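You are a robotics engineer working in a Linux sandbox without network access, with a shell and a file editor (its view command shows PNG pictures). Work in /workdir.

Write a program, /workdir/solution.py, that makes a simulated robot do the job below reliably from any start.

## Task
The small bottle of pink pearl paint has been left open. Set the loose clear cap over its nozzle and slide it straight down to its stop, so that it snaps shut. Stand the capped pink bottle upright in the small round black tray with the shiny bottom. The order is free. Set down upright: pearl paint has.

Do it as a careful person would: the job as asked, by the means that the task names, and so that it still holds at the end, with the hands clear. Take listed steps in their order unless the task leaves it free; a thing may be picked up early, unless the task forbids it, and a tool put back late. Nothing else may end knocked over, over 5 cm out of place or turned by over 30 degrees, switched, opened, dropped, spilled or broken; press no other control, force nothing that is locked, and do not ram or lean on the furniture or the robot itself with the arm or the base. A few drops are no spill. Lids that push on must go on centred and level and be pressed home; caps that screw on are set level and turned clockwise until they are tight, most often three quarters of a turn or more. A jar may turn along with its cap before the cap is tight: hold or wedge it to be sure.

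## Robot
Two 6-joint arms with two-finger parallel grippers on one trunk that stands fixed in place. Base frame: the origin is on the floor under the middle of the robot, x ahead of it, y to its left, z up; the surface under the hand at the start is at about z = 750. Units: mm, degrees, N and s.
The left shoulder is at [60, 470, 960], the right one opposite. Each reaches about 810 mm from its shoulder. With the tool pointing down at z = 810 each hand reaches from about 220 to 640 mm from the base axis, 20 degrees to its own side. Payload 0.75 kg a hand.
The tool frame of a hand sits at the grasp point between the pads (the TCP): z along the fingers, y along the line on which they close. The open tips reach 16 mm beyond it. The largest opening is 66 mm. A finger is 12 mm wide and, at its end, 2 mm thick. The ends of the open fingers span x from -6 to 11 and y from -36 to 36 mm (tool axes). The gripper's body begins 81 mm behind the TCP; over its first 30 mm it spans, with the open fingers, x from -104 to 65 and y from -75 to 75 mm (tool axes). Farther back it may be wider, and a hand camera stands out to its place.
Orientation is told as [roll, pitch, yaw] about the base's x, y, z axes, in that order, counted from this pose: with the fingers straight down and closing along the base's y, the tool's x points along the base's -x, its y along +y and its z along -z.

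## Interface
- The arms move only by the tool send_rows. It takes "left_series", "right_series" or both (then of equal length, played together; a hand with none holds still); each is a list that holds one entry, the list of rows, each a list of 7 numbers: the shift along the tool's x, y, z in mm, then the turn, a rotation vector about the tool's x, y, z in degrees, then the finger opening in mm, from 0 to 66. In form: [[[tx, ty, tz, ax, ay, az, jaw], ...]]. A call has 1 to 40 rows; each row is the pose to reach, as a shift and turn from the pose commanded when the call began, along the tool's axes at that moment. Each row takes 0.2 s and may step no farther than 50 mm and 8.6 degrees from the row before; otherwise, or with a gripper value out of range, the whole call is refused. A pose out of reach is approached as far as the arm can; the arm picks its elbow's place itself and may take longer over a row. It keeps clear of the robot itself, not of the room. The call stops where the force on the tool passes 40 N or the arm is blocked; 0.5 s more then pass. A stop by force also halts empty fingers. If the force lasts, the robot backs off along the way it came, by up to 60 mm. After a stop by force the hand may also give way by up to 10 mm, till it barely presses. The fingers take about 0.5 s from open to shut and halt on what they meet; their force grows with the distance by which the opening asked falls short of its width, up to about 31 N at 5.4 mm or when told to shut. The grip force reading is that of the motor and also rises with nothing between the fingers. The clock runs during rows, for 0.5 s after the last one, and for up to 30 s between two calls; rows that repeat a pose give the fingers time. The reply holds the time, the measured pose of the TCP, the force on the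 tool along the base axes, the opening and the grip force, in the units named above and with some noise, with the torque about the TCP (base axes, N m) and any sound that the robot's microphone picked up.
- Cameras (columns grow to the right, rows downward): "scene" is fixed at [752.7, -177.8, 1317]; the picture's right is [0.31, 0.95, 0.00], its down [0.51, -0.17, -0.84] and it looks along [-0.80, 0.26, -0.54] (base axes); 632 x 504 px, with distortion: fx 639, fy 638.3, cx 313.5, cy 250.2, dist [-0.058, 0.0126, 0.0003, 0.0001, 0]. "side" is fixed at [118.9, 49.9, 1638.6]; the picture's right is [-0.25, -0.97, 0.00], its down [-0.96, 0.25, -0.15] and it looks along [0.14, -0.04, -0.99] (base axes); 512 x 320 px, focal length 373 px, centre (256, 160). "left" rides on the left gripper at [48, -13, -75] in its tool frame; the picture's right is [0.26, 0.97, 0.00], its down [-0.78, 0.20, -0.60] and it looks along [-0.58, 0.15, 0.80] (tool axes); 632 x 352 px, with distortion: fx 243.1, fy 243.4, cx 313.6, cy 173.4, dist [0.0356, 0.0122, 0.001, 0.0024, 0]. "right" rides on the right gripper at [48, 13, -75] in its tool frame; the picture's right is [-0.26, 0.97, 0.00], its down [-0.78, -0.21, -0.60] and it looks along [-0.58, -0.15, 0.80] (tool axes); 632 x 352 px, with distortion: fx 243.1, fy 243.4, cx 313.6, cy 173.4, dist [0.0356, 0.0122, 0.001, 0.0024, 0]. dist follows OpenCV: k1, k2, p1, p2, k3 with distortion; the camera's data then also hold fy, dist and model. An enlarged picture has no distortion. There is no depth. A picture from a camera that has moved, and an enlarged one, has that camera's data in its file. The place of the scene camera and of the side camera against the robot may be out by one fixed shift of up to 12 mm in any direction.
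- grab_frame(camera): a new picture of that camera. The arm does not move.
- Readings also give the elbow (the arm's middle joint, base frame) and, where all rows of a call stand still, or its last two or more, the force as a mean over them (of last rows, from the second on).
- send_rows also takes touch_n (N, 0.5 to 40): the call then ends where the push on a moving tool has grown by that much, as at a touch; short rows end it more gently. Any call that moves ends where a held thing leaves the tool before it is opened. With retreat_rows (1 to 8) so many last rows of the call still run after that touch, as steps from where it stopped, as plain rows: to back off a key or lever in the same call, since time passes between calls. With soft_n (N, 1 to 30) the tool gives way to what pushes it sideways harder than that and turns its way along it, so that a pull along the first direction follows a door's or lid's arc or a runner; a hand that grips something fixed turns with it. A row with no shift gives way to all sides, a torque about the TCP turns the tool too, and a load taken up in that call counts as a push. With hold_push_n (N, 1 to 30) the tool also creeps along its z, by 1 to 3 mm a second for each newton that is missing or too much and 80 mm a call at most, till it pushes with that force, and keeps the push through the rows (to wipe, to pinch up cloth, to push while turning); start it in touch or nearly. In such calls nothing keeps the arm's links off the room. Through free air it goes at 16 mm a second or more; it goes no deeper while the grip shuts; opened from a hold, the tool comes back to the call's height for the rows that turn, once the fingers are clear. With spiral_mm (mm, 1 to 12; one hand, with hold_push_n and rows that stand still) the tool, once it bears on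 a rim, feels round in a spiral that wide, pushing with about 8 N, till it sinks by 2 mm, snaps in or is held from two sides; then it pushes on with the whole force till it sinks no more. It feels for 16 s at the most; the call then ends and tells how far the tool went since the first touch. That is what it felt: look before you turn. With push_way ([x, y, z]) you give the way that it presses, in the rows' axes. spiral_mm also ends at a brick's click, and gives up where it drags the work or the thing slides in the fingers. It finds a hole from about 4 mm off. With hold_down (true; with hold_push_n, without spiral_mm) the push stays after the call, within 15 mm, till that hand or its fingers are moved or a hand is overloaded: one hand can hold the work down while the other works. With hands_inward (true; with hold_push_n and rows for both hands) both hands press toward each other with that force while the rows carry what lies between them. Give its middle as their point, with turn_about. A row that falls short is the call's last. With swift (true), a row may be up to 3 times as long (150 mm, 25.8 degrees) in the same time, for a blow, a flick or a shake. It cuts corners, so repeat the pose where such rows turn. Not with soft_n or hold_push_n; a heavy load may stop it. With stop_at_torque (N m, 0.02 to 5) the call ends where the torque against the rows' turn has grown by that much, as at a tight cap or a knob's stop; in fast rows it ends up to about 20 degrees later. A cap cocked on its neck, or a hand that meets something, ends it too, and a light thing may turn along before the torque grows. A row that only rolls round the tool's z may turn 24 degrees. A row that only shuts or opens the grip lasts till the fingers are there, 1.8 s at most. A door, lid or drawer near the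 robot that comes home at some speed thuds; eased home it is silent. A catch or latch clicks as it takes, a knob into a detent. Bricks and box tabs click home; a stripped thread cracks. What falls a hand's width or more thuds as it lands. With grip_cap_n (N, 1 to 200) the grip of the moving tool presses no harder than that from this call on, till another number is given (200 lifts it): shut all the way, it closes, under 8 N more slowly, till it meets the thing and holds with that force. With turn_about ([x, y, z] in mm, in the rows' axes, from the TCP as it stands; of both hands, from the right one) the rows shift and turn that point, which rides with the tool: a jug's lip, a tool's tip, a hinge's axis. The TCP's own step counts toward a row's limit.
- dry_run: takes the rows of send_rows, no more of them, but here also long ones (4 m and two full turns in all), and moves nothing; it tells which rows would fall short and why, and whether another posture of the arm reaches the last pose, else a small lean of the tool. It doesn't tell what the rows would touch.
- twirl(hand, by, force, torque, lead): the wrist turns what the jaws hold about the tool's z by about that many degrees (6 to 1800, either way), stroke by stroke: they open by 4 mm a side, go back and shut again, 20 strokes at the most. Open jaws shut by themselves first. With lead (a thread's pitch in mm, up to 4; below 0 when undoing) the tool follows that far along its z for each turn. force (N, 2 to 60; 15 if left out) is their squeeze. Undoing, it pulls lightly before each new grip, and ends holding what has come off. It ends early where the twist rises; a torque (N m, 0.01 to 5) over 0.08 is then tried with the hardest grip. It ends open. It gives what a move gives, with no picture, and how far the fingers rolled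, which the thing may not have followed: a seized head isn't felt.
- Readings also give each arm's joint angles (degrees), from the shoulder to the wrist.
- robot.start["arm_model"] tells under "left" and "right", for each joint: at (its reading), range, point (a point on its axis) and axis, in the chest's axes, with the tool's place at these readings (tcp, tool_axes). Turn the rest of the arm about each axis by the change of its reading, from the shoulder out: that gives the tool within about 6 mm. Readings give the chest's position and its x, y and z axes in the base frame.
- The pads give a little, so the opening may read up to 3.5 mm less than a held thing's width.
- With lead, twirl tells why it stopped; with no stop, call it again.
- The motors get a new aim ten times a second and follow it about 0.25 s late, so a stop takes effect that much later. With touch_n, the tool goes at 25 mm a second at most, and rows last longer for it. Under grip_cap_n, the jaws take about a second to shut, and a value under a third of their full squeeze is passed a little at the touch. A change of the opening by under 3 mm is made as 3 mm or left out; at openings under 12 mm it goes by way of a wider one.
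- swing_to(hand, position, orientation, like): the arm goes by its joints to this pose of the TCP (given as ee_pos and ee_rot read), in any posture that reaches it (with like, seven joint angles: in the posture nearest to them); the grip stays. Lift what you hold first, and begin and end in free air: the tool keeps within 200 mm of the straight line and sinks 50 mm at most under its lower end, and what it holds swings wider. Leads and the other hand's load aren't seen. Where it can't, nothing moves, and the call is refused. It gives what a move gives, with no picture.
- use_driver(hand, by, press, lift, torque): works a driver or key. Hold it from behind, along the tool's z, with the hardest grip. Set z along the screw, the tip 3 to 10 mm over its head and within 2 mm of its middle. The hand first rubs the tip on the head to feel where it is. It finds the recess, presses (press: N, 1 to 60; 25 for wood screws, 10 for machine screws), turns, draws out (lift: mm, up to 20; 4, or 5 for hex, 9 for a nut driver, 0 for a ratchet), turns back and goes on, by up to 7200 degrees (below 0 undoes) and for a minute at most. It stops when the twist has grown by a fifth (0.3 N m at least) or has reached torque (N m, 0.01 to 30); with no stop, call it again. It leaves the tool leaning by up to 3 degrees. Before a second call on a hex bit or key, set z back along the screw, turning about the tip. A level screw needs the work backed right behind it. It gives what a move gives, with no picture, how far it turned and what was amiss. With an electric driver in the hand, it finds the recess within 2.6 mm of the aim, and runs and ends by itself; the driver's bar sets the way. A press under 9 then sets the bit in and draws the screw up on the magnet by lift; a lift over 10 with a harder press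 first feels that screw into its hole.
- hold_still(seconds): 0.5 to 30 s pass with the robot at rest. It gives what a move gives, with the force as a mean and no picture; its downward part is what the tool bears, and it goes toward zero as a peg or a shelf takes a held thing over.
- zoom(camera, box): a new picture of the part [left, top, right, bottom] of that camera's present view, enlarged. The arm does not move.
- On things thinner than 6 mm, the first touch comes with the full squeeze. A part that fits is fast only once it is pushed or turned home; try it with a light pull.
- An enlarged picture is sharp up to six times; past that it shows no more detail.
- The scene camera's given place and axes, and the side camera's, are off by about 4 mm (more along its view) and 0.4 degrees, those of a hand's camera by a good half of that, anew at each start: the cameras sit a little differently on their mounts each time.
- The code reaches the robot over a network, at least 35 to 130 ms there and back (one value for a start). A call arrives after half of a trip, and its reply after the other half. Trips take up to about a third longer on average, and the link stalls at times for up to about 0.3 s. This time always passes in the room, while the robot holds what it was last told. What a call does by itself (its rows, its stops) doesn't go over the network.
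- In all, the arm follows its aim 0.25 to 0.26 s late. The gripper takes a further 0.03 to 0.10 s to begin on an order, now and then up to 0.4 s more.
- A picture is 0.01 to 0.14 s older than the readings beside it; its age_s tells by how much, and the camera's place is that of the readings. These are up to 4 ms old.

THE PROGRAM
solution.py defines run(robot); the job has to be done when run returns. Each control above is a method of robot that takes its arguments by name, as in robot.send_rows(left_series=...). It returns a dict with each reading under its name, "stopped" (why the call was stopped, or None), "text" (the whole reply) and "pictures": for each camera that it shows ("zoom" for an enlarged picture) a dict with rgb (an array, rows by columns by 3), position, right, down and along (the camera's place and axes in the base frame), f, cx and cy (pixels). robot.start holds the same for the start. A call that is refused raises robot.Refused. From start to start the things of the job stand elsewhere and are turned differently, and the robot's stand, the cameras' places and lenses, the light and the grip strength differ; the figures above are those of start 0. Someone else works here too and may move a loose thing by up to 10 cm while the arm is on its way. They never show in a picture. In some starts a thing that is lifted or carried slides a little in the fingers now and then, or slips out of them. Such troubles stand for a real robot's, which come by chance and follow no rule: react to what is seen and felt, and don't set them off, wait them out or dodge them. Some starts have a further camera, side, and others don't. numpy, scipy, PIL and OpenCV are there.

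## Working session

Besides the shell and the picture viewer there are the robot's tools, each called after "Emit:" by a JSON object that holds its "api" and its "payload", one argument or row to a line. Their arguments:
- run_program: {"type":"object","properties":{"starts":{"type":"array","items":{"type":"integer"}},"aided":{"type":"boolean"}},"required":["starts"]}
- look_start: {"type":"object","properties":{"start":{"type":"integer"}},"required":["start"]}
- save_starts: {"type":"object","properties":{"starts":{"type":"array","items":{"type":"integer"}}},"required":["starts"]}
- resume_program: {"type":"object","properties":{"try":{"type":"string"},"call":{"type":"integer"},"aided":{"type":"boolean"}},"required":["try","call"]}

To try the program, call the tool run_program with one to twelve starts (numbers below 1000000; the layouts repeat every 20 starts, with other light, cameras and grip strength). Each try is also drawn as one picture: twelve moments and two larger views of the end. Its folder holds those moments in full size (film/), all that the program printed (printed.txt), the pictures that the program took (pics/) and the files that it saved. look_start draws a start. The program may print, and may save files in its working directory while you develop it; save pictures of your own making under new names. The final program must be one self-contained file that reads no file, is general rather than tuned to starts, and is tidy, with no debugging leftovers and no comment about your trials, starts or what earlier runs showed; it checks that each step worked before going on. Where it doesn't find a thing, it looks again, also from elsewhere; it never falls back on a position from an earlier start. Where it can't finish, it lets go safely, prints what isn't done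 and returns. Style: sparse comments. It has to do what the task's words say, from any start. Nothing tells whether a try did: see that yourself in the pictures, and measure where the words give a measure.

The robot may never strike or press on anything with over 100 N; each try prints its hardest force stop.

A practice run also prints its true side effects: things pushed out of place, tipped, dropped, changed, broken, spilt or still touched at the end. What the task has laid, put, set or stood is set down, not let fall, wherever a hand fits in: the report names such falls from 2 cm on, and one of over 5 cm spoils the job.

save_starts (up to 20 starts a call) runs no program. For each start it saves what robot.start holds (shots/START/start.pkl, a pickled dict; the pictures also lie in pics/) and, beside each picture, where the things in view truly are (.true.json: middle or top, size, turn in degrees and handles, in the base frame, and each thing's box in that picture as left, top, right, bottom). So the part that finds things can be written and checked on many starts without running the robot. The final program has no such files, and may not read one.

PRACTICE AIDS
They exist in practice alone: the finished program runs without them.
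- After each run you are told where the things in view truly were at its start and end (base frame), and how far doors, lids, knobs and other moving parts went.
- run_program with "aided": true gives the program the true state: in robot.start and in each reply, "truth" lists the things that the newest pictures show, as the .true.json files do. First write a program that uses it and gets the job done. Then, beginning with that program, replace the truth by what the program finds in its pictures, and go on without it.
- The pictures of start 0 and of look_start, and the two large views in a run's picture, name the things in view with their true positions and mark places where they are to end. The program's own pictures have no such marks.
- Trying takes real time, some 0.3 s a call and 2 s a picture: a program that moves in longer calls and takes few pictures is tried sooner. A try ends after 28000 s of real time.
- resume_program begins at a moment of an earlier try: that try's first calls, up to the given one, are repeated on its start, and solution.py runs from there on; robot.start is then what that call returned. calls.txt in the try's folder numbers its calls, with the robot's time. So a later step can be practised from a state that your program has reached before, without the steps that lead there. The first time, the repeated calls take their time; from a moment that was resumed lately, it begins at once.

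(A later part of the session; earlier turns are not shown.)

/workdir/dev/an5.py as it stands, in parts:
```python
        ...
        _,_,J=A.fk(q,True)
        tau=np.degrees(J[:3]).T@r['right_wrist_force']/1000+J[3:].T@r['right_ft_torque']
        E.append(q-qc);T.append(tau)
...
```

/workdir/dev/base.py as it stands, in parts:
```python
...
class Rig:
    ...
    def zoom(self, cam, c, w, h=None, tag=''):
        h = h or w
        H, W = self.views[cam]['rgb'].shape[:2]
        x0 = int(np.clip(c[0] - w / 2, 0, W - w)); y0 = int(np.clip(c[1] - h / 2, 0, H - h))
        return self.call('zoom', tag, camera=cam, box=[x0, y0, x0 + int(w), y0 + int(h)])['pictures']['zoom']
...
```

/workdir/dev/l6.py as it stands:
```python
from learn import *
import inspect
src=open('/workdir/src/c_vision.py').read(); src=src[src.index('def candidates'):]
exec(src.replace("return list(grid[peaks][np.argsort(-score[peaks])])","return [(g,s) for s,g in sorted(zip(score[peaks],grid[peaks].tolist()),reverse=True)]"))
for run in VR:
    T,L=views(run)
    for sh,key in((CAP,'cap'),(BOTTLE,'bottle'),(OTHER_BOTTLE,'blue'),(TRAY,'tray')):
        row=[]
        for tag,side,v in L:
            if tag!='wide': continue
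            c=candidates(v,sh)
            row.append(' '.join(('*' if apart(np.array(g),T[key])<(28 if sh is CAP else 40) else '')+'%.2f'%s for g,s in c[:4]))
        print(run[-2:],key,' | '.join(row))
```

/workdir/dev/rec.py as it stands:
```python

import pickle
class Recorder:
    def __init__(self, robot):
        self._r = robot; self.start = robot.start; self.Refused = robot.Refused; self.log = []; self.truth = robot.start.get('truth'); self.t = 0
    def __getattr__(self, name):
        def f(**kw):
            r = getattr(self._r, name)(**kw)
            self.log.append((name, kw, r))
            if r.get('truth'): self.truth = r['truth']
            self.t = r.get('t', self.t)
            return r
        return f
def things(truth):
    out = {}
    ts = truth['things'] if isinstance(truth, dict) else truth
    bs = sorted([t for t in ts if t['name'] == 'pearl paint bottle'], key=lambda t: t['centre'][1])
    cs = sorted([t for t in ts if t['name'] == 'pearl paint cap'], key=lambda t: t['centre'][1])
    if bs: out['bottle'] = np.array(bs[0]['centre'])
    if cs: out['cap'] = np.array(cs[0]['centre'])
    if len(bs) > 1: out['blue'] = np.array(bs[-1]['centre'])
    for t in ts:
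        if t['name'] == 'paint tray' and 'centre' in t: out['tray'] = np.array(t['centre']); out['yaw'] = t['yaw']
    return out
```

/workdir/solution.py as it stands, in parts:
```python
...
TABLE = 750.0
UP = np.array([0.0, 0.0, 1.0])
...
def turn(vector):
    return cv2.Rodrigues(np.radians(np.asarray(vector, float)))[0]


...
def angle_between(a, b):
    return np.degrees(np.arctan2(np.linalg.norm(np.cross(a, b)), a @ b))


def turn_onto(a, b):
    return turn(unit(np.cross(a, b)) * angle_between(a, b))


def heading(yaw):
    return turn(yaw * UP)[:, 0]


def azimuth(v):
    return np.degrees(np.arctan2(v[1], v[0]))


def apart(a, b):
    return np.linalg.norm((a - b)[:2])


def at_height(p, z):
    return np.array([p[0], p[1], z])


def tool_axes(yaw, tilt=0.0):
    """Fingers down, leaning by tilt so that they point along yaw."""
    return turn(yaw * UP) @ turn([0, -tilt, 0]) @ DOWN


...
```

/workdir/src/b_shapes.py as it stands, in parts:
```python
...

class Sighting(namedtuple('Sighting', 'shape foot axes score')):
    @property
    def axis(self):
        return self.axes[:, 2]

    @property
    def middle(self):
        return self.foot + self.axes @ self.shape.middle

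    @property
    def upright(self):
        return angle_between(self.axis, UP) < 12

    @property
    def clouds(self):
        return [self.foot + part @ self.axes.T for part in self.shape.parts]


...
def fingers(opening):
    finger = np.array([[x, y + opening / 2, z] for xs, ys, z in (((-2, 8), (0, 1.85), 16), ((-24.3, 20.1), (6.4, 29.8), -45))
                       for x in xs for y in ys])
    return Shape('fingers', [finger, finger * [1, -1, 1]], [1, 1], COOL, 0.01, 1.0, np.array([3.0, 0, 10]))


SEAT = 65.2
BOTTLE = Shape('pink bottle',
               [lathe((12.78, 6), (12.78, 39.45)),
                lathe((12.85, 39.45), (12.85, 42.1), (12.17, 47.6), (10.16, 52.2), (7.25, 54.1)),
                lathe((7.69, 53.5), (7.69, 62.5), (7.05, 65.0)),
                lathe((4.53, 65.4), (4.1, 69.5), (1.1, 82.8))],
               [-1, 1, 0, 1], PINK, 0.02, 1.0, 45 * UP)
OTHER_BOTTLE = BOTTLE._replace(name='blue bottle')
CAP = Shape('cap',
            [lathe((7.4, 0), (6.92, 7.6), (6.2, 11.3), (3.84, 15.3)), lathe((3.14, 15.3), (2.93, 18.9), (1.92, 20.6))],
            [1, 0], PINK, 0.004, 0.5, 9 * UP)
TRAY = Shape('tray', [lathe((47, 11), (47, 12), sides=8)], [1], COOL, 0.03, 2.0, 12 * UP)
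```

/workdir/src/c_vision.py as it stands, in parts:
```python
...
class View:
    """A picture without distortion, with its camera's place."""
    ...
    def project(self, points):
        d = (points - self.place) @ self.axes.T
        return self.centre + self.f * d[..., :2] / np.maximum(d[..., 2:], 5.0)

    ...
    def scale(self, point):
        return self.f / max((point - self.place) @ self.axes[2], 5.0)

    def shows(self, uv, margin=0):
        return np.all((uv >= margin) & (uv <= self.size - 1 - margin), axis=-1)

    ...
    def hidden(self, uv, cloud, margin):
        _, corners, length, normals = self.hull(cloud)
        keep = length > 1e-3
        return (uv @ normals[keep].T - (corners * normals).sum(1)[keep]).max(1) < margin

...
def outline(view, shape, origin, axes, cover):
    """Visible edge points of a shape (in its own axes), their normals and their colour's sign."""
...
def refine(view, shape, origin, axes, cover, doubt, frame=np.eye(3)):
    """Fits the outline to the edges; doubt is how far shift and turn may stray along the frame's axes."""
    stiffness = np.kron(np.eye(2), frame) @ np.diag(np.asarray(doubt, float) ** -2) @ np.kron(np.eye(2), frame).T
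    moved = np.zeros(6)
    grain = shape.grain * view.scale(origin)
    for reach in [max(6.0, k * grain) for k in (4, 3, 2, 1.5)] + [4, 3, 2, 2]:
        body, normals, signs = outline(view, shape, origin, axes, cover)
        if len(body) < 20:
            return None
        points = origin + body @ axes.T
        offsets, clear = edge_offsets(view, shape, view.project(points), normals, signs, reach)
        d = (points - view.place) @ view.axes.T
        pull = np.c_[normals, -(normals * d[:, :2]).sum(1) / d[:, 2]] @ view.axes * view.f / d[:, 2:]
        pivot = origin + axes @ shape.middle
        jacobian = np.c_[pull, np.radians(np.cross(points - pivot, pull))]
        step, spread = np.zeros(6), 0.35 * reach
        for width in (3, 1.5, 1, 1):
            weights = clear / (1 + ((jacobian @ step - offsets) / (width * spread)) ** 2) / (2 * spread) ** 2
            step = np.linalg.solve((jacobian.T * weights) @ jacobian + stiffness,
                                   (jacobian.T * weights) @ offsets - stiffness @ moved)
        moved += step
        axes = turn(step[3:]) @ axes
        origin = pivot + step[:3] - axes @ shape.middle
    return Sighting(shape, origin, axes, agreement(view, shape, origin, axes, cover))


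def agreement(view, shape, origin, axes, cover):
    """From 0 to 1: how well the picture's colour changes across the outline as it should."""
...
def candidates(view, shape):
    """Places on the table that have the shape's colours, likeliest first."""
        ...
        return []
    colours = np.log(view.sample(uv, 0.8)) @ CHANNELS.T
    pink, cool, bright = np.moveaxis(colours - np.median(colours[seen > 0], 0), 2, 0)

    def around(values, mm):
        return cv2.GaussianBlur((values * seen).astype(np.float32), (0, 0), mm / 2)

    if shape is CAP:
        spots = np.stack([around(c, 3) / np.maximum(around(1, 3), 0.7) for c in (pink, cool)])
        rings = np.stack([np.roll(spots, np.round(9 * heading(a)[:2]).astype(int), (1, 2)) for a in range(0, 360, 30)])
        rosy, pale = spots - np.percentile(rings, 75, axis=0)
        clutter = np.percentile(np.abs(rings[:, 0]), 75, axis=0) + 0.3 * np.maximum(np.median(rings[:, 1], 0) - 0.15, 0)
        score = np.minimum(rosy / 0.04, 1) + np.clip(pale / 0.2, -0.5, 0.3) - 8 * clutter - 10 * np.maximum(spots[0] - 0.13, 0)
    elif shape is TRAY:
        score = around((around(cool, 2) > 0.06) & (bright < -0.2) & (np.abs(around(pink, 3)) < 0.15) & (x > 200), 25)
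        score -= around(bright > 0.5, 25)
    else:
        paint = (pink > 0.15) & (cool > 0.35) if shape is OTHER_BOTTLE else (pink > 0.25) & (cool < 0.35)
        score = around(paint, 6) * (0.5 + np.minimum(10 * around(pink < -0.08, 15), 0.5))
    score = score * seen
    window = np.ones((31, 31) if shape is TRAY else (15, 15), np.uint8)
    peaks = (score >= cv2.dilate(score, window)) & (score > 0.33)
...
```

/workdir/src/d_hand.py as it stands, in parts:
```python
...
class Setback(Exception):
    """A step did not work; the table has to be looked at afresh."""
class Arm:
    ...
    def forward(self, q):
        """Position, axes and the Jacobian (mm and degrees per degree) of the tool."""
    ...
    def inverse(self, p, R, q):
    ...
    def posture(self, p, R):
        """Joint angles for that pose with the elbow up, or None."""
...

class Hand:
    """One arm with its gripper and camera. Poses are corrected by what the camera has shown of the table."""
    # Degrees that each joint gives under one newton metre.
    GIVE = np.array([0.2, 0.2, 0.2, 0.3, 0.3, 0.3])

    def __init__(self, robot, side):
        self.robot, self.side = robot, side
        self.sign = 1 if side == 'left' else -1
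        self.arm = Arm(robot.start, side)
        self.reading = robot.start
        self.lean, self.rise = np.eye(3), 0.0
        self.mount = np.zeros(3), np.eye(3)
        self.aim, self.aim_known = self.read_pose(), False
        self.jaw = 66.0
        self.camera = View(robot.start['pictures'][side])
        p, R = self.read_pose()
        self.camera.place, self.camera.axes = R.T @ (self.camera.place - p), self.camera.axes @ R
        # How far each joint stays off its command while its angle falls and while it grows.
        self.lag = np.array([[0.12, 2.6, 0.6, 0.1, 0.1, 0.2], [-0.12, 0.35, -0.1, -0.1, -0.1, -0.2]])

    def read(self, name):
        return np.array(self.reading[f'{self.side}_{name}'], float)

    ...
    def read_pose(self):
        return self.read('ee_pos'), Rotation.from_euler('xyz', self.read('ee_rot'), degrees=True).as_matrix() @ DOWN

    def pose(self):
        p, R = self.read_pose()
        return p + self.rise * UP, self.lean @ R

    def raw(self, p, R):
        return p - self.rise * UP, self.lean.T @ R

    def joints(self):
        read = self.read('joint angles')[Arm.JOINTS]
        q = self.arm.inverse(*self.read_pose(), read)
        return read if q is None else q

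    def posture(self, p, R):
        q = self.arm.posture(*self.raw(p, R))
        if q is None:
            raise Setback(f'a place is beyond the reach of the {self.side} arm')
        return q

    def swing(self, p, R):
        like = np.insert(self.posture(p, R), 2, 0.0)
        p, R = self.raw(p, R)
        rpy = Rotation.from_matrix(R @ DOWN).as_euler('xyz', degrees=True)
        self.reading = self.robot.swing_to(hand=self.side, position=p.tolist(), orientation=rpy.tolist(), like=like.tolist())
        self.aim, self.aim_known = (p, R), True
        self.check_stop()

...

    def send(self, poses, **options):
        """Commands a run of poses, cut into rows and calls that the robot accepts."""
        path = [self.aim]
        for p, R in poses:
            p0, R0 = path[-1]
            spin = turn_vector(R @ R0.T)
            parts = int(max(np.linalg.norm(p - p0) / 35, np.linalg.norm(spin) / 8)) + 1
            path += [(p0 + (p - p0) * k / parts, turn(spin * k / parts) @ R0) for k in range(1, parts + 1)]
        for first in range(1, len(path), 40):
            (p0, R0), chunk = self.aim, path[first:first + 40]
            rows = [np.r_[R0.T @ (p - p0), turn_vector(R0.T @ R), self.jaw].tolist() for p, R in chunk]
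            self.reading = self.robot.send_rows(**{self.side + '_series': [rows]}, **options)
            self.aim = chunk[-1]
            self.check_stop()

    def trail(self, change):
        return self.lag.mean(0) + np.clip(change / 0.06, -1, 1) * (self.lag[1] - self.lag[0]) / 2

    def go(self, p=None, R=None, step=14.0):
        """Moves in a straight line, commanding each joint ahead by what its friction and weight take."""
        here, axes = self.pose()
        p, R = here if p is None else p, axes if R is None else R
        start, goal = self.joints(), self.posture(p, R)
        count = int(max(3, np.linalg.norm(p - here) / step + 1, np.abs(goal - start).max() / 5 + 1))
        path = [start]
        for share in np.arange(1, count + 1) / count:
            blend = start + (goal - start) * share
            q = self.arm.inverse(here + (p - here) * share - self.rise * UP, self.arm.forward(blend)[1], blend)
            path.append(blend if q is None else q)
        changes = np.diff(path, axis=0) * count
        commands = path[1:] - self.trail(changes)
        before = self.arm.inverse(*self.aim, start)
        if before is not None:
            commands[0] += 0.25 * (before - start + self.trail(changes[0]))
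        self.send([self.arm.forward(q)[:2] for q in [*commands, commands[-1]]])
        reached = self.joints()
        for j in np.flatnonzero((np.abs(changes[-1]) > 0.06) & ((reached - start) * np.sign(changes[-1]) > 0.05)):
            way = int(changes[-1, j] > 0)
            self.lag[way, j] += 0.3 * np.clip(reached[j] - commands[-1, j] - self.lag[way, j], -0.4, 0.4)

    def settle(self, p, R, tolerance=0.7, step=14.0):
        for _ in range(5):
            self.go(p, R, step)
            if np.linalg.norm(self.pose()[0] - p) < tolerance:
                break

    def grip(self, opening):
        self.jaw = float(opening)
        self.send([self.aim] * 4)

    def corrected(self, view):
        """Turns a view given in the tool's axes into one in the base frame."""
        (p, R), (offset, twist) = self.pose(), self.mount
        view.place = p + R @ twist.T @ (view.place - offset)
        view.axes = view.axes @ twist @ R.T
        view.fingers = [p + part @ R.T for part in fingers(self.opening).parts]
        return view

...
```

View /workdir/pics/m.png

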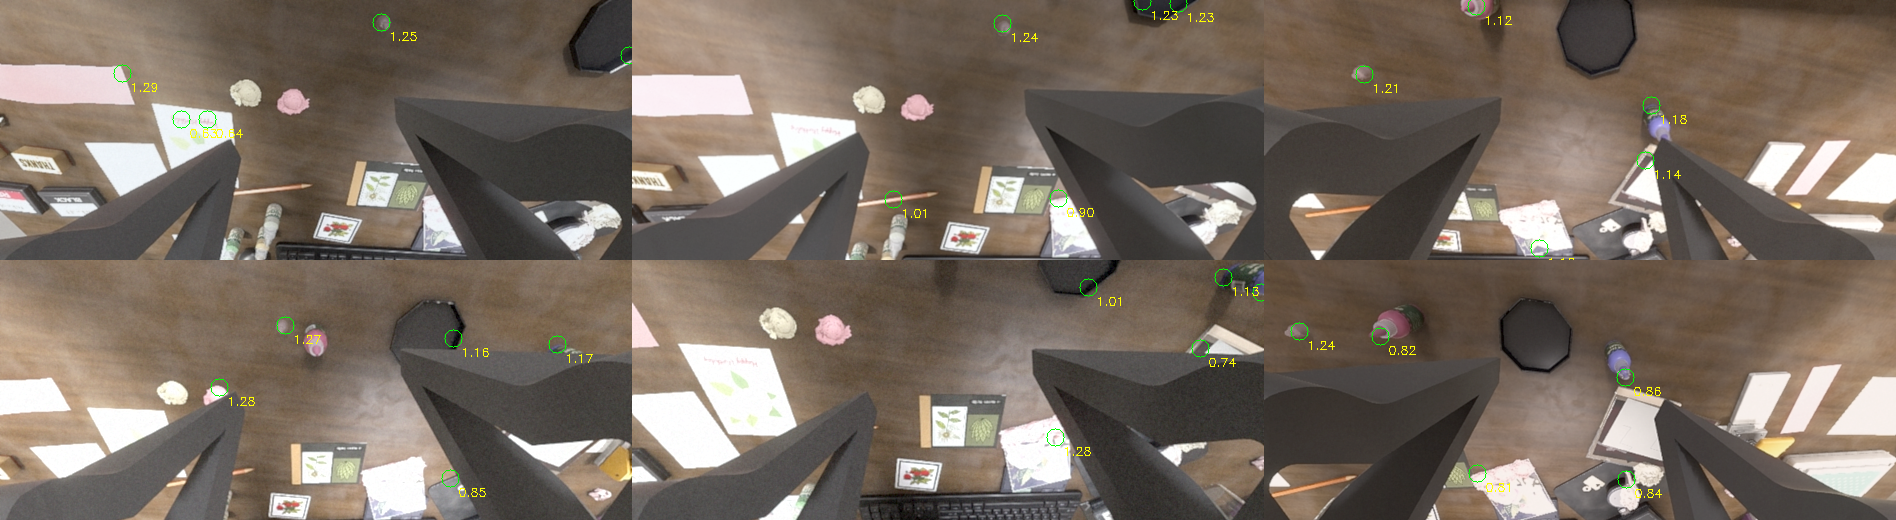

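```bash
cd /workdir; python3 - <<'E'
s=open('src/c_vision.py').read()
a=s.index("        spots = np.stack("); b=s.index("    elif shape is TRAY:")
s=s[:a]+'''        spots = np.stack([around(c, 3) / np.maximum(around(1, 3), 0.7) for c in (pink, cool, bright)])
        rings = np.stack([np.roll(spots, np.round(9 * heading(a)[:2]).astype(int), (1, 2)) for a in range(0, 360, 30)])
        rosy, pale, _ = spots - np.percentile(rings, 75, axis=0)
        light = spots[2] - np.median(rings[:, 2], 0)
        score = np.minimum(rosy / 0.04, 1) + np.clip(pale / 0.2, -0.5, 0.3) + 4 * np.minimum(light + 0.05, 0)
        score -= 8 * np.percentile(np.abs(rings[:, 0]), 75, axis=0) + 3 * (1 - around(1, 4))
        score -= 3 * around((np.abs(around(pink, 1.5)) > 0.18) | (bright > 1.2), 6)
'''+s[b:]
open('src/c_vision.py','w').write(s)

s=open('src/d_hand.py').read()
a=s.index("    def corrected(self, view):")
s=s[:a]+'''    def bear_down(self, p, R, force, lowest):
        """Sinks along the vertical through p until something bears that force; False if nothing does."""
        load = 0.0
        for _ in range(30):
            height = self.pose()[0][2]
            if height < lowest:
                break
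            self.go(at_height(p, height - 1.5), R, load=load)
            sank = height - self.pose()[0][2]
            if sank < 0.5 and load >= force:
                return True
            load = min(force, load + max(3.0, load / 2)) if sank < 0.5 else load if sank < 2.5 else 0.0
        return False

    def to_room(self, held):
        p, R = self.pose()
        return held._replace(foot=p + R @ held.foot, axes=R @ held.axes)

    def to_tool(self, seen):
        p, R = self.pose()
        return seen._replace(foot=R.T @ (seen.foot - p), axes=R.T @ seen.axes)

    def snap(self, box):
        view = super().snap(box)
        p, R = self.read_pose()
        view.place, view.axes = R.T @ (view.place - p), view.axes @ R
        return view

    def placed(self, view):
        (p, R), (offset, twist) = self.pose(), self.mount
        view.place = p + R @ twist.T @ (view.place - offset)
        view.axes = view.axes @ twist @ R.T
        view.fingers = [p + part @ R.T for part in fingers(self.opening).parts]
        return view

    def calibrate(self):
        """Finds how the camera sits on the gripper from the outline of the fingers."""
        shape = fingers(self.opening)
        centre, half = self.lens.project(shape.middle), self.lens.size / 5
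        view = self.snap([*(centre - half), *(centre + half)])
        seen = match(view, shape, shape.middle, [np.eye(3)], 5, [2, 2, 3, 0.2, 0.2, 0.2])
        self.calibrated = seen is not None and seen.score > 0.35
        if self.calibrated:
            self.mount = seen.foot, seen.axes

    def level(self, seen, floor):
        """Takes a thing that stands on the floor as the measure of vertical and of height; gives it corrected."""
        p = self.pose()[0]
        fix = turn_onto(seen.axis, UP)
        foot = p + fix @ (seen.foot - p)
        self.lean = fix @ self.lean
        self.rise += floor - foot[2]
        return seen._replace(foot=at_height(foot, floor), axes=fix @ seen.axes)

'''
s=s.replace('''class Hand:
    """One arm''','''class Camera:
    def __init__(self, robot, name):
        self.robot, self.name = robot, name
        self.lens = View(robot.start['pictures'][name])

    def snap(self, box):
        return View(self.robot.zoom(camera=self.name, box=[int(round(v)) for v in box])['pictures']['zoom'])

    def placed(self, view):
        return view

    def look(self, points=None, margin=0.0):
        """A picture enlarged on the points, or the whole view; None if they are outside it."""
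        size = self.lens.size
        if points is None:
            return self.placed(self.snap([0, 0, *size]))
        lens = self.placed(copy.copy(self.lens))
        uv = lens.project(points)
        if lens.shows(uv).mean() < 0.3:
            return None
        spare = margin * lens.scale(points.mean(0))
        low, high = np.maximum(uv.min(0) - spare, 0), np.minimum(uv.max(0) + spare, size)
        half = size * np.clip(((high - low) / size).max(), 1 / 6, 1) / 2
        centre = np.clip((low + high) / 2, half, size - half)
        return self.placed(self.snap([*(centre - half), *(centre + half)]))


class Hand(Camera):
    """One arm''')
s=s.replace('''        self.robot, self.side = robot, side
''','''        super().__init__(robot, side)
''').replace("self.side","self.name")
s=s.replace('''        self.camera = View(robot.start['pictures'][side])
''','').replace("self.camera.","self.lens.")
s=s.replace("        self.mount = np.zeros(3), np.eye(3)\n","        self.mount, self.calibrated = (np.zeros(3), np.eye(3)), False\n")
s=s.replace("def go(self, p=None, R=None, step=14.0):","def go(self, p=None, R=None, step=14.0, load=None):")
s=s.replace('''        before = self.arm.inverse(*self.aim, start)
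''','''        if load:
            commands -= self.GIVE * np.degrees(self.arm.forward(start)[2][2]) * load / 1000
        before = self.arm.inverse(*self.aim, start)
''')
s=s.replace("commands[0] += 0.25 * (before - start + self.trail(changes[0]))","commands[0] += 0.25 * (before - start + path[1] - commands[0])")
s=s.replace('''        reached = self.joints()
        for j in np.flatnonzero((np.abs(changes[-1]) > 0.06) & ((reached - start) * np.sign(changes[-1]) > 0.05)):
            way = int(changes[-1, j] > 0)
            self.lag[way, j] += 0.3 * np.clip(reached[j] - commands[-1, j] - self.lag[way, j], -0.4, 0.4)
''','''        if load is None and self.aim_known:
            reached = self.joints()
            for j in np.flatnonzero((np.abs(changes[-1]) > 0.06) & ((reached - start) * np.sign(changes[-1]) > 0.05)):
                way = int(changes[-1, j] > 0)
                self.lag[way, j] += 0.3 * np.clip(reached[j] - commands[-1, j] - self.lag[way, j], -0.4, 0.4)
''')
s=s.replace("def send(self, poses, **options):","def send(self, poses):").replace(", **options)",")")
open('src/d_hand.py','w').write(s)

s=open('src/b_shapes.py').read()
s=s.replace("namedtuple('Sighting', 'shape foot axes score')","namedtuple('Sighting', 'shape foot axes score share', defaults=(1.0, 1.0))")
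open('src/b_shapes.py','w').write(s)
s=open('src/c_vision.py').read()
s=s.replace('''    return Sighting(shape, origin, axes, agreement(view, shape, origin, axes, cover))
''','''    uv = view.project(origin + np.vstack(shape.parts) @ axes.T)
    free = view.shows(uv)
    for cloud in cover:
        free &= ~view.hidden(uv, cloud, 0)
    return Sighting(shape, origin, axes, agreement(view, shape, origin, axes, cover), free.mean())
''')
open('src/c_vision.py','w').write(s)
E
python3 dev/l6.py | grep cap
cat > src/e_plan.py <<'E'

# ---------------------------------------------------------------- planning

CRUISE = TABLE + 138
PINCH = np.array([2.0, 0.0, 11.0])
GRIP = {'cap': (8.5, 36.0), 'pink bottle': (38.0, 52.0)}  # height of the grip on the thing, opening on the way in


def gripper_points(opening):
    share = np.linspace(0, 1, 7)[:, None, None]
    jaws = [part[:4] + share * (part[4:] - part[:4]) for part in fingers(opening).parts]
    body = [[x, y, z] for x in np.linspace(-104, 65, 9) for y in np.linspace(-75, 75, 8) for z in (-81, -111)]
    camera = [[x, y, z] for x, z in ((65, -62), (48, -75)) for y in (-35, 0, 35)]
    sight = PINCH + share[:, 0] * [46, 0, -86]
    return np.vstack([*jaws[0], *jaws[1], body, camera, sight])


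def bulk(seen):
    """Balls (x, y, z, radius) that fill a thing."""
    if seen.shape is TRAY:
        balls = [[*(42 * heading(a) + 6 * UP), 6] for a in range(0, 360, 15)]
    elif seen.shape is CAP:
        balls = [[0, 0, 9, 10]]
    else:
        balls = [[0, 0, z, r] for z, r in ((12, 14), (27, 14), (42, 14), (58, 9), (70, 9), (80, 8))]
    balls = np.array(balls, float)
    return np.c_[seen.foot + balls[:, :3] @ seen.axes.T, balls[:, 3]]


def clearance(points, others):
    if not others:
        return 100.0
    balls = np.vstack([bulk(seen) for seen in others])
    return (np.linalg.norm(points[:, None] - balls[:, :3], axis=2) - balls[:, 3]).min()


def grip_place(seen, R):
    """Where the tool has to be, with those axes, to pinch the thing while the tips stay off what it rests on."""
    p = seen.foot + GRIP[seen.shape.name][0] * seen.axis - R @ PINCH
    floor = seen.foot[2] + 3.5 if seen.upright else bulk(seen)[0, 2] - (5 if seen.shape is CAP else 9)
    tips = p + np.array([[-2, 0, 16], [8, 0, 16]]) @ R.T
    return p + R[:, 2] / R[2, 2] * max(0.0, floor - tips[:, 2].min())


def way_in(p, R):
    """The places passed on the way down to p: at cruising height, and a little short of p along the fingers."""
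    near = p - 42 * R[:, 2]
    return at_height(near, max(CRUISE, near[2])), near


def strain(hand, seen, R, others):
    """How awkward it is to hold the thing with those axes; infinite if it cannot be done."""
    p = grip_place(seen, R)
    places = [*way_in(p, R), p]
    slack = min(hand.arm.slack(*hand.raw(place, R)) for place in places)
    if slack < 12:
        return np.inf
    points = gripper_points(GRIP[seen.shape.name][1]) @ R.T
    room = min(clearance(place + points, others) for place in [*places, (places[0] + places[1]) / 2, (places[1] + p) / 2])
    q = hand.arm.posture(*hand.raw(p, R)) if room > 4 else None
    if q is None or abs(q[5]) > 160:
        return np.inf
    return (max(0, 50 - slack) / 10) ** 2 + (max(0, 30 - room) / 5) ** 2 + abs(q[5]) / 90 + abs(q[3]) / 45


def best_stance(hand, seen, tilt, others):
    """(strain, axes) of the easiest way to hold a standing thing with that tilt."""
    outward = azimuth(seen.foot - hand.arm.shoulder)
    options = [tool_axes(outward + swing, tilt) for swing in range(-150, 151, 15)]
    return min(((strain(hand, seen, R, others), R) for R in options), key=lambda option: option[0])


def best_carry(hands, start, end, start_others, end_others):
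    """(hand, axes at the start, axes at the end) for taking a standing cap from one place to another, or None."""
    plans = []
    for hand in hands:
        for tilt in (0, 10, 20, 28, 35):
            last, R1 = best_stance(hand, end, tilt, end_others)
            first, R0 = best_stance(hand, start, tilt, start_others) if last < np.inf else (np.inf, None)
            if first < np.inf:
                plans.append((first + last + (tilt / 12) ** 2, hand, R0, R1))
    return min(plans, key=lambda plan: plan[0])[1:] if plans else None


def cap_on(bottle):
    return Sighting(CAP, bottle.foot + SEAT * bottle.axis, bottle.axes)


def standing(shape, foot):
    return Sighting(shape, foot, np.eye(3))

E
cat > src/f_job.py <<'E'

# ---------------------------------------------------------------- the job

TRAY_FLOOR = TABLE + 2
LEANING = [turn([a, b, 0]) for a in (0, -4, 4) for b in (0, -4, 4)]
LYING = [turn(a * UP) @ turn([0, 90, 0]) for a in range(0, 360, 12)]
TURNED = [turn(a * UP) for a in range(0, 45, 9)]


def convincing(seen, share=0.6):
    return seen is not None and seen.share >= share and seen.score > (0.55 if seen.shape is CAP else 0.45)


class Job:
    def __init__(self, robot):
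        self.robot = robot
        self.hands = [Hand(robot, 'right'), Hand(robot, 'left')]
        self.scene = Camera(robot, 'scene')
        self.known = {}
        self.snapped = False
        self.push = 14.0
        self.load = None

    # ---- seeing

    def others(self, *shapes):
        return [seen for seen in self.known.values() if all(seen.shape is not shape for shape in shapes)]

    def in_tray(self, seen):
        return TRAY.name in self.known and apart(seen.foot, self.known[TRAY.name].foot) < 30

    def accept(self, camera, seen):
        if isinstance(camera, Hand) and seen.upright and seen.shape in (BOTTLE, CAP) and seen.share > 0.75:
            seen = camera.level(seen, TRAY_FLOOR if self.in_tray(seen) else TABLE)
        self.known[seen.shape.name] = seen
        return seen

    def identify(self, camera, shape, spot, reach, cover=()):
        """Looks closely at a spot for the shape, standing or lying."""
        span = np.linalg.norm(np.vstack(shape.parts) - shape.middle, axis=1).max()
        points = spot + span * np.vstack([np.eye(3), -np.eye(3)]) * [1, 1, 0 if shape is TRAY else 1]
        view = camera.look(points, reach)
        if view is None:
            return None
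        if shape is TRAY:
            fits = [match(view, shape, spot, TURNED, reach, [20, 20, 2, 0.3, 0.3, 8], cover)]
        else:
            low = view.lift(view.project(spot), TABLE + np.vstack(shape.parts)[:, 0].max())
            fits = [match(view, shape, spot, LEANING, reach, [20, 20, 15, 4, 4, 4], cover),
                    match(view, shape, low, LYING, reach, [20, 20, 10, 6, 6, 10], cover, tries=2)]
            fits = [seen for seen in fits if seen and
                    abs(seen.middle[2] - (spot[2] if seen.upright else low[2])) < 0.05 * np.linalg.norm(spot - view.place) + 12]
        return max((seen for seen in fits if convincing(seen, 0.45)), key=lambda seen: seen.score, default=None)

    def scan(self, camera, shapes, cover=()):
        """Searches a camera's whole view for the shapes."""
        view = camera.look()
        view.fingers += list(cover)
        found = []
        for shape in shapes:
            for spot in candidates(view, shape)[:3 if shape is CAP else 2]:
                seen = self.identify(camera, shape, spot, 30 if shape is TRAY else 10, cover)
                if seen and not any(np.linalg.norm(seen.middle - bulk(other)[:, :3], axis=1).min() < 16
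                                    for other in self.others(shape, TRAY) if shape is CAP):
                    found.append(seen)
                    break
        for seen in found[::-1]:
            self.accept(camera, seen) if seen is found[0] else self.known.update({seen.shape.name: seen})
        return found

    def survey(self, shapes):
        """Passes the hands over the table until the shapes are all known."""
        missing = lambda: [shape for shape in shapes if shape.name not in self.known]
        for y, z, xs in ((140, 1000, (255, 345, 435)), (40, 950, (225, 290, 360, 430)), (250, 970, (235, 310, 390, 470))):
            for hand in self.hands:
                for x in xs:
                    place, R = np.array([x, hand.sign * y, z], float), tool_axes(-15 * hand.sign)
                    if not missing():
                        return
                    if hand.arm.slack(*hand.raw(place, R)) > 15:
                        self.travel(hand, place, R)
                        hand.grip(66)
                        if not hand.calibrated:
                            hand.calibrate()
                        self.scan(hand, missing())
            if missing():
                self.park()
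                self.scan(self.scene, missing())
            if [shape for shape in missing() if shape is not OTHER_BOTTLE] == []:
                return

    def find(self, shape):
        if shape.name not in self.known:
            self.survey([s for s in (BOTTLE, CAP, TRAY, OTHER_BOTTLE) if s is not CAP or not self.snapped])
        return self.known.get(shape.name)

    def track(self, hand, seen, reach, cover=(), view=None, share=0.3):
        """Fits a thing again near where it is expected; None if it is not there."""
        view = view or hand.look(np.vstack(seen.clouds), reach)
        if view is None:
            return None
        doubt = [20, 20, 2, 0.3, 0.3, 8] if seen.shape is TRAY else [10, 10, 8, 4, 4, 4]
        again = match(view, seen.shape, seen.middle, TURNED if seen.shape is TRAY else [seen.axes], reach, doubt, cover)
        return again if convincing(again, share) else None

    def locate(self, hand, seen, cover=()):
        """Finds a thing on arriving above it, also if it has been moved meanwhile."""
        again = self.identify(hand, seen.shape, seen.middle, 22, cover)
        if again:
            return self.accept(hand, again)
        del self.known[seen.shape.name]
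        for camera in (hand, self.scene):
            if self.scan(camera, [seen.shape], cover):
                return self.known[seen.shape.name]
        raise Setback(f'the {seen.shape.name} is no longer where it was')

    def weigh_up(self, hand, held, view=None, reach=6):
        """Measures how the thing sits in the fingers, in the tool's axes."""
        if hand.opening < 6:
            raise Setback(f'the {held.shape.name} is not in the fingers')
        seen, R = hand.to_room(held), hand.pose()[1]
        view = view or hand.look(np.vstack(seen.clouds), reach)
        swings = [turn(a * R[:, 1]) @ seen.axes for a in (0, -8, 8, -16, 16, -28, 28)]
        again = view and match(view, held.shape, seen.middle, swings, reach, [4, 1, 4, 1.5, 10, 1.5], frame=R, tries=3)
        if not convincing(again, 0.25):
            raise Setback(f'the {held.shape.name} cannot be made out in the fingers')
        return hand.to_tool(again)

    # ---- moving

    def lift(self, hand, height=CRUISE):
        p = hand.pose()[0]
        if p[2] < height - 6:
            hand.go(at_height(p, height))

    def park(self, *hands):
        for hand in hands or self.hands:
            home = np.array([300.0, 380.0 * hand.sign, 1000.0])
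            if not hand.aim_known or np.linalg.norm(hand.pose()[0] - home) > 40:
                self.lift(hand, 960)
                hand.swing(home, tool_axes(-15 * hand.sign))

    def travel(self, hand, p, R):
        self.park(*(other for other in self.hands if other is not hand or not hand.aim_known))
        self.lift(hand)
        hand.go(p, R)

    def pick(self, hand, seen, R, carrier=None):
        """Grips a thing; a cap that sits on a bottle is aimed at through that carrier."""
        watched = carrier or seen
        aim = lambda: grip_place(cap_on(watched) if carrier else watched, R)
        self.travel(hand, way_in(aim(), R)[0], R)
        if not hand.calibrated:
            hand.calibrate()
        before, watched = watched, self.locate(hand, watched)
        if apart(watched.middle, before.middle) > 35 or angle_between(watched.axis, before.axis) > 25:
            raise Moved
        hand.grip(GRIP[seen.shape.name][1])
        hand.go(way_in(aim(), R)[0], R)
        for stage in range(5):
            hand.settle(way_in(aim(), R)[1] if stage == 0 else aim(), R, 2.0 if stage == 0 else 0.8, step=10)
            again = self.track(hand, watched, 10 if stage == 0 else 6)
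            if again is None:
                raise Setback(f'the {watched.shape.name} is lost from sight')
            if not again.upright:
                R = turn((azimuth(again.axis) - azimuth(before.axis)) * UP) @ R
            watched = before = self.accept(hand, again) if stage == 0 else again
            if stage and np.linalg.norm(aim() - hand.pose()[0]) < 1.5:
                break
        hand.grip(0)
        if hand.opening < 8:
            raise Setback(f'the fingers missed the {seen.shape.name}')
        self.load = Load(hand, hand.to_tool(watched), watched, hand.pose()[1])
        self.known.pop(watched.shape.name, None)
        return self.load.held

    def hold_over(self, hand, held, foot, R, axis=UP):
        """The tool's pose, near those axes, that puts the held thing's foot there and its axis that way."""
        R = turn_onto(R @ held.axis, axis) @ R
        return foot - R @ held.foot, R

    def set_down(self, hand, held, seen, R):
        """Lowers the held thing into the place and attitude of seen, lets go and leaves."""
        p, R = self.hold_over(hand, held, seen.foot, R, seen.axis)
        hand.go(at_height(p, max(hand.pose()[0][2], p[2] + 8)), R)
        hand.settle(p + 5 * UP, R, 1.5, step=8)
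        if not hand.bear_down(p, R, 3.0, p[2] - 12):
            raise Setback(f'the {held.shape.name} did not touch down')
        self.let_go(hand, held.shape)

    def let_go(self, hand, shape):
        hand.go(load=0)
        hand.grip(hand.opening + 24)
        self.load = None
        p, R = hand.pose()
        hand.go(way_in(p, R)[1], R, step=8)
        self.lift(hand)

    # ---- the steps

    def cap_bottle(self, cap, bottle, loose_on_nozzle=False):
        plan = best_carry(self.hands, cap, cap_on(bottle), self.others(CAP, *[BOTTLE] * loose_on_nozzle), self.others(CAP, BOTTLE))
        if plan is None:
            raise Setback('no hand reaches both the cap and the bottle')
        hand, R0, R = plan
        held = self.pick(hand, cap, R0)
        self.lift(hand)
        held = self.weigh_up(hand, held)
        for _ in range(4):
            p, R = self.hold_over(hand, held, bottle.foot + (SEAT + 46) * UP, R)
            hand.go(p - 20 * at_height(R[:, 2], 0), R)
            before, bottle = bottle, self.locate(hand, bottle, hand.to_room(held).clouds)
            if not bottle.upright:
                raise Setback('the bottle has fallen')
            if apart(bottle.foot, before.foot) < 8:
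                break
        self.slide_on(hand, held, bottle, R)

    def slide_on(self, hand, held, bottle, R):
        held = self.weigh_up(hand, held)
        for _ in range(5):
            p, R = self.hold_over(hand, held, bottle.foot + (SEAT + 24) * UP, R)
            hand.go(at_height(p, max(p[2], hand.pose()[0][2] - 12)), R)
            hand.settle(p, R, 0.6, step=8)
            cap = hand.to_room(held)
            bottle = self.track(hand, bottle, 6, cap.clouds)
            if bottle is None:
                raise Setback('the bottle is lost from sight')
            bottle = self.accept(hand, bottle)
            cap = hand.to_room(held)
            if apart(cap.foot, bottle.foot) < 1.0 and angle_between(cap.axis, UP) < 1.5:
                break
        p, R = self.hold_over(hand, held, bottle.foot + SEAT * UP, R)
        hand.settle(p + 12 * UP, R, 0.8, step=4)
        hand.settle(p + 4 * UP, R, 0.8, step=3)
        while True:
            hand.bear_down(p, R, self.push, p[2] - 5)
            hand.go(load=0)
            seated = hand.pose()[0]
            hand.go(seated + 8 * UP, R, step=3, load=0)
            raised = self.track(hand, bottle, 10, hand.to_room(held).clouds)
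            if raised and raised.foot[2] > bottle.foot[2] + 3:
                break
            if self.push >= 30:
                raise Setback('the cap does not snap shut')
            self.push = min(30.0, self.push + 8)
        self.snapped = True
        self.load = self.load._replace(held=hand.to_tool(raised), home=bottle, axes=R)
        self.set_down(hand, self.load.held, bottle, R)

    def deliver(self, bottle, tray):
        goal = standing(BOTTLE, at_height(tray.foot, TRAY_FLOOR))
        others = self.others(CAP, BOTTLE)
        plan = best_carry(self.hands, cap_on(bottle), cap_on(goal), others, others)
        if plan is None:
            raise Setback('no hand reaches both the bottle and the tray')
        hand, R0, R = plan
        held = self.pick(hand, cap_on(bottle), R0, carrier=bottle)
        hand.go(hand.pose()[0] + 26 * UP, step=8)
        held = self.weigh_up(hand, held)
        for _ in range(4):
            hand.go(*self.hold_over(hand, held, at_height(tray.foot, TABLE + 26), R), step=10)
            before, tray = tray, self.locate(hand, tray, hand.to_room(held).clouds)
            if apart(tray.foot, before.foot) < 6:
                break
        held = self.weigh_up(hand, held)
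        goal = standing(BOTTLE, at_height(tray.foot, TRAY_FLOOR))
        self.set_down(hand, held, goal, R)
        self.locate(hand, self.known.setdefault(BOTTLE.name, goal))

    def advance(self):
        """Does the next thing that is needed; True when nothing is."""
        bottle = self.find(BOTTLE)
        if not self.snapped:
            self.cap_bottle(self.find(CAP), bottle)
        elif not self.in_tray(bottle):
            self.deliver(bottle, self.find(TRAY))
        else:
            return True
        return False


def run(robot):
    job = Job(robot)
    job.park()
    for _ in range(6):
        try:
            if job.advance():
                break
        except Moved:
            pass
    job.park()
E
python3 - <<'E'
s=open('/workdir/src/f_job.py').read()
s=s.replace("class Job:",'''Load = namedtuple('Load', 'hand held home axes')


class Moved(Exception):
    """A thing is not as it was planned for, but its new place is known."""


class Job:''').replace("seen.shape in (BOTTLE, CAP)","seen.shape.name in GRIP")
open('/workdir/src/f_job.py','w').write(s)
E
cat > dev/harness.py <<'E'

import os, sys, traceback
_run = run
_match = match
_L = open('log.txt', 'w')
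def _say(*a):
    print('%6.1f' % _R.t, len(_R.log), *a, file=_L, flush=True)
_n = [0]
def match(view, shape, middle, guesses, reach, doubt, cover=(), frame=np.eye(3), tries=1):
    s = _match(view, shape, middle, guesses, reach, doubt, cover, frame, tries)
    _n[0] += 1
    im = (255 * (view.rgb / 255.) ** 0.7).astype('uint8').copy()
    if s is not None:
        b, n, sg = outline(view, s.shape, s.foot, s.axes, list(view.fingers) + list(cover))
        for u in view.project(s.foot + b @ s.axes.T):
            cv2.circle(im, (int(round(u[0])), int(round(u[1]))), 1, (0, 255, 0), -1)
    cv2.putText(im, '%d %s %s %s' % (_n[0], shape.name, sys._getframe(1).f_code.co_name, s and '%.2f %.2f' % (s.score, s.share)), (5, 20), 0, 0.6, (255, 255, 0), 1)
    cv2.imwrite('fit%03d.jpg' % _n[0], im[..., ::-1])
    _say('  fit', _n[0], shape.name, sys._getframe(1).f_code.co_name, s and '%.2f %.2f foot %s axis %s' % (s.score, s.share, s.foot, np.degrees(s.axis)))
    return s
_go = Hand.go
def _go2(self, p=None, R=None, step=14.0, load=None):
    q0 = self.joints()
    try:
        _go(self, p, R, step, load)
    finally:
        here = self.pose()[0]; q = self.joints(); c = self.arm.inverse(*self.aim, q)
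        _say('go', self.name[0], here, 'err', None if p is None else here - p, 'F', self.read('wrist_force'), 'jaw', self.opening, '' if load is None else 'load %.1f dq %s lag %s' % (load, np.round(q - q0, 2).tolist(), c is not None and np.round(q - c, 2).tolist()), self.reading['stopped'] or '')
Hand.go = _go2
def _wrap(cls, name):
    f = getattr(cls, name)
    def g(self, *a, **k):
        T = things(_R.truth) if _R.truth else {}
        _say('>>', name, *['%s %s' % (n, T[n]) for n in ('cap', 'bottle', 'tray') if n in T])
        try:
            return f(self, *a, **k)
        except Exception as e:
            _say('!!', name, type(e).__name__, e)
            raise
    setattr(cls, name, g)
for _k in ('survey', 'pick', 'slide_on', 'deliver', 'set_down', 'let_go', 'cap_bottle', 'stand_up', 'recover', 'verify'):
    if hasattr(Job, _k): _wrap(Job, _k)
def run(robot):
    global _R
    np.set_printoptions(suppress=True, precision=1, linewidth=250)
    _R = Recorder(robot)
    try:
        _run(_R)
    finally:
        for name, kw, r in _R.log:
            if r.get('stopped') or 'click' in r.get('text', '') or 'thud' in r.get('text', ''): _say('TEXT', r.get('t'), r['text'][:400].replace('\n', ' | '))
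E
cat > build.sh <<'E'
#!/bin/sh
cd /workdir
if [ "$1" = final ]; then cat src/[a-f]_*.py > solution.py; else cat src/[a-f]_*.py dev/rec.py dev/harness.py $1 > solution.py; fi
python3 -m py_compile solution.py && wc -l solution.py
E
chmod +x build.sh; ./build.sh
```

```text
41 cap *1.27 1.19 0.75 0.70 | *1.27 0.79 0.77 0.56 | *1.25 0.92 0.75 0.49 | 0.60 0.57 0.57 0.57 | 1.12 *0.94 0.79 0.78 | *1.22 1.14 1.07 0.91
40 cap *1.26 1.04 0.54 0.50 | *1.24 1.01 0.48 0.46 | 0.50 0.44 0.43 0.36 | 1.16 0.93 0.55 0.47 | *1.27 1.19 0.89 0.76 | 0.54 0.44 0.43 0.41
44 cap *1.25 1.00 0.86 0.75 | *1.25 0.68 0.65 0.49 | 0.93 0.85 0.84 0.61 | 1.21 1.18 1.05 1.05 | 1.08 0.81 0.78 0.74 | 1.12 0.85 0.79 0.76
46 cap *1.24 0.86 *0.82 0.79 | *1.27 1.23 0.53 0.53 | 0.56 0.43 0.42 0.37 | 1.19 1.02 0.65 0.50 | 0.82 0.69 0.67 0.61 | 0.85 0.75 0.68 0.54
49 cap *1.26 0.90 0.68 0.66 | *1.26 1.19 1.12 1.05 | 0.65 0.49 0.49 0.40 | 1.22 1.01 0.80 0.67 | 1.24 0.84 0.60 0.57 | 0.64 0.57 0.53 0.53
52 cap *1.25 0.65 0.60 0.53 | *1.24 0.68 0.64 0.62 | *1.26 0.84 0.83 0.72 | 1.08 0.91 0.68 0.66 | 0.91 0.61 0.43 0.40 | *1.26 0.70 0.63 0.42
1049 solution.py
```

Emit:
{"api": "run_program", "payload": {
  "starts": [57],
  "aided": true
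}}

```text
start 57: the program ran to its end; ended at 164 s after 118 calls; force stops 0; side effects: none; picture: runs/017_start57/film.png
truly, at the start (base frame, mm): pearl paint bottle middle [341.0, -43.0, 791.0], turned -166.0 degrees; paint tray top [314.0, 105.0, 752.0], turned 125.0 degrees; pearl paint cap middle [410.0, 250.0, 826.0], turned -90.0 degrees; paint tray middle [314.0, 105.0, 756.0], turned 125.0 degrees; pearl paint bottle middle [410.0, 250.0, 791.0], turned -90.0 degrees; pearl paint cap middle [370.0, -120.0, 760.0], turned -90.0 degrees; left trim rosette middle [611.0, 99.0, 760.0]; paper pad middle [514.0, 296.0, 752.0], turned -109.0 degrees; middle trim rosette middle [621.0, 63.0, 761.0]; right trim rosette middle [633.0, 26.0, 762.0]; chiffon rosette middle [467.0, -220.0, 755.0]; sunflower card middle [608.0, -49.0, 751.0], turned -92.0 degrees; card kit pack middle [562.0, 321.0, 756.0], turned -109.0 degrees; sealed kraft envelope middle [609.0, -61.0, 750.0], turned -92.0 degrees; chiffon rosette middle [458.0, -281.0, 755.0]; front flap middle [672.0, 84.0, 760.0], turned to -0.0 degrees (shut 0.0, open 175.0)
truly, at the end (base frame, mm): pearl paint bottle middle [314.0, 105.0, 793.0], turned -162.0 degrees; paint tray top [314.0, 105.0, 752.0], turned 125.0 degrees; pearl paint cap middle [410.0, 250.0, 826.0], turned -90.0 degrees; pearl paint bottle middle [410.0, 250.0, 791.0], turned -90.0 degrees; chiffon rosette middle [458.0, -281.0, 755.0]; pearl paint cap middle [314.0, 105.0, 827.0], turned -118.0 degrees; paper pad middle [514.0, 296.0, 752.0], turned -109.0 degrees; chiffon rosette middle [467.0, -220.0, 755.0]; punch lever middle [568.0, 475.0, 806.0], turned to -0.0 degrees (shut 0.0, open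 20.0); chiffon ribbon middle [462.0, -548.0, 750.0], its own corners [[434.0, -436.0, 750.0], [434.0, -658.0, 751.0], [484.0, -660.0, 750.0], [484.0, -438.0, 750.0]], 100% lying open; old card front middle [555.0, -365.0, 750.0], turned -94.0 degrees; card kit pack middle [562.0, 321.0, 756.0], turned -109.0 degrees; circle punch middle [535.0, 455.0, 775.0], turned -90.0 degrees; card strip middle [505.0, 565.0, 750.0], turned -86.0 degrees; paint tray middle [314.0, 105.0, 756.0], turned 125.0 degrees; cream rosette middle [636.0, 323.0, 767.0]
truly, parts that move: front flap turns from 0 (shut) to 175 (open) degrees: -0 at the start, -0 to -0 on the way, -0 at the end; punch lever turns from 0 (shut) to 20 (open) degrees: -0 at the start, -0 to -0 on the way, -0 at the end
```

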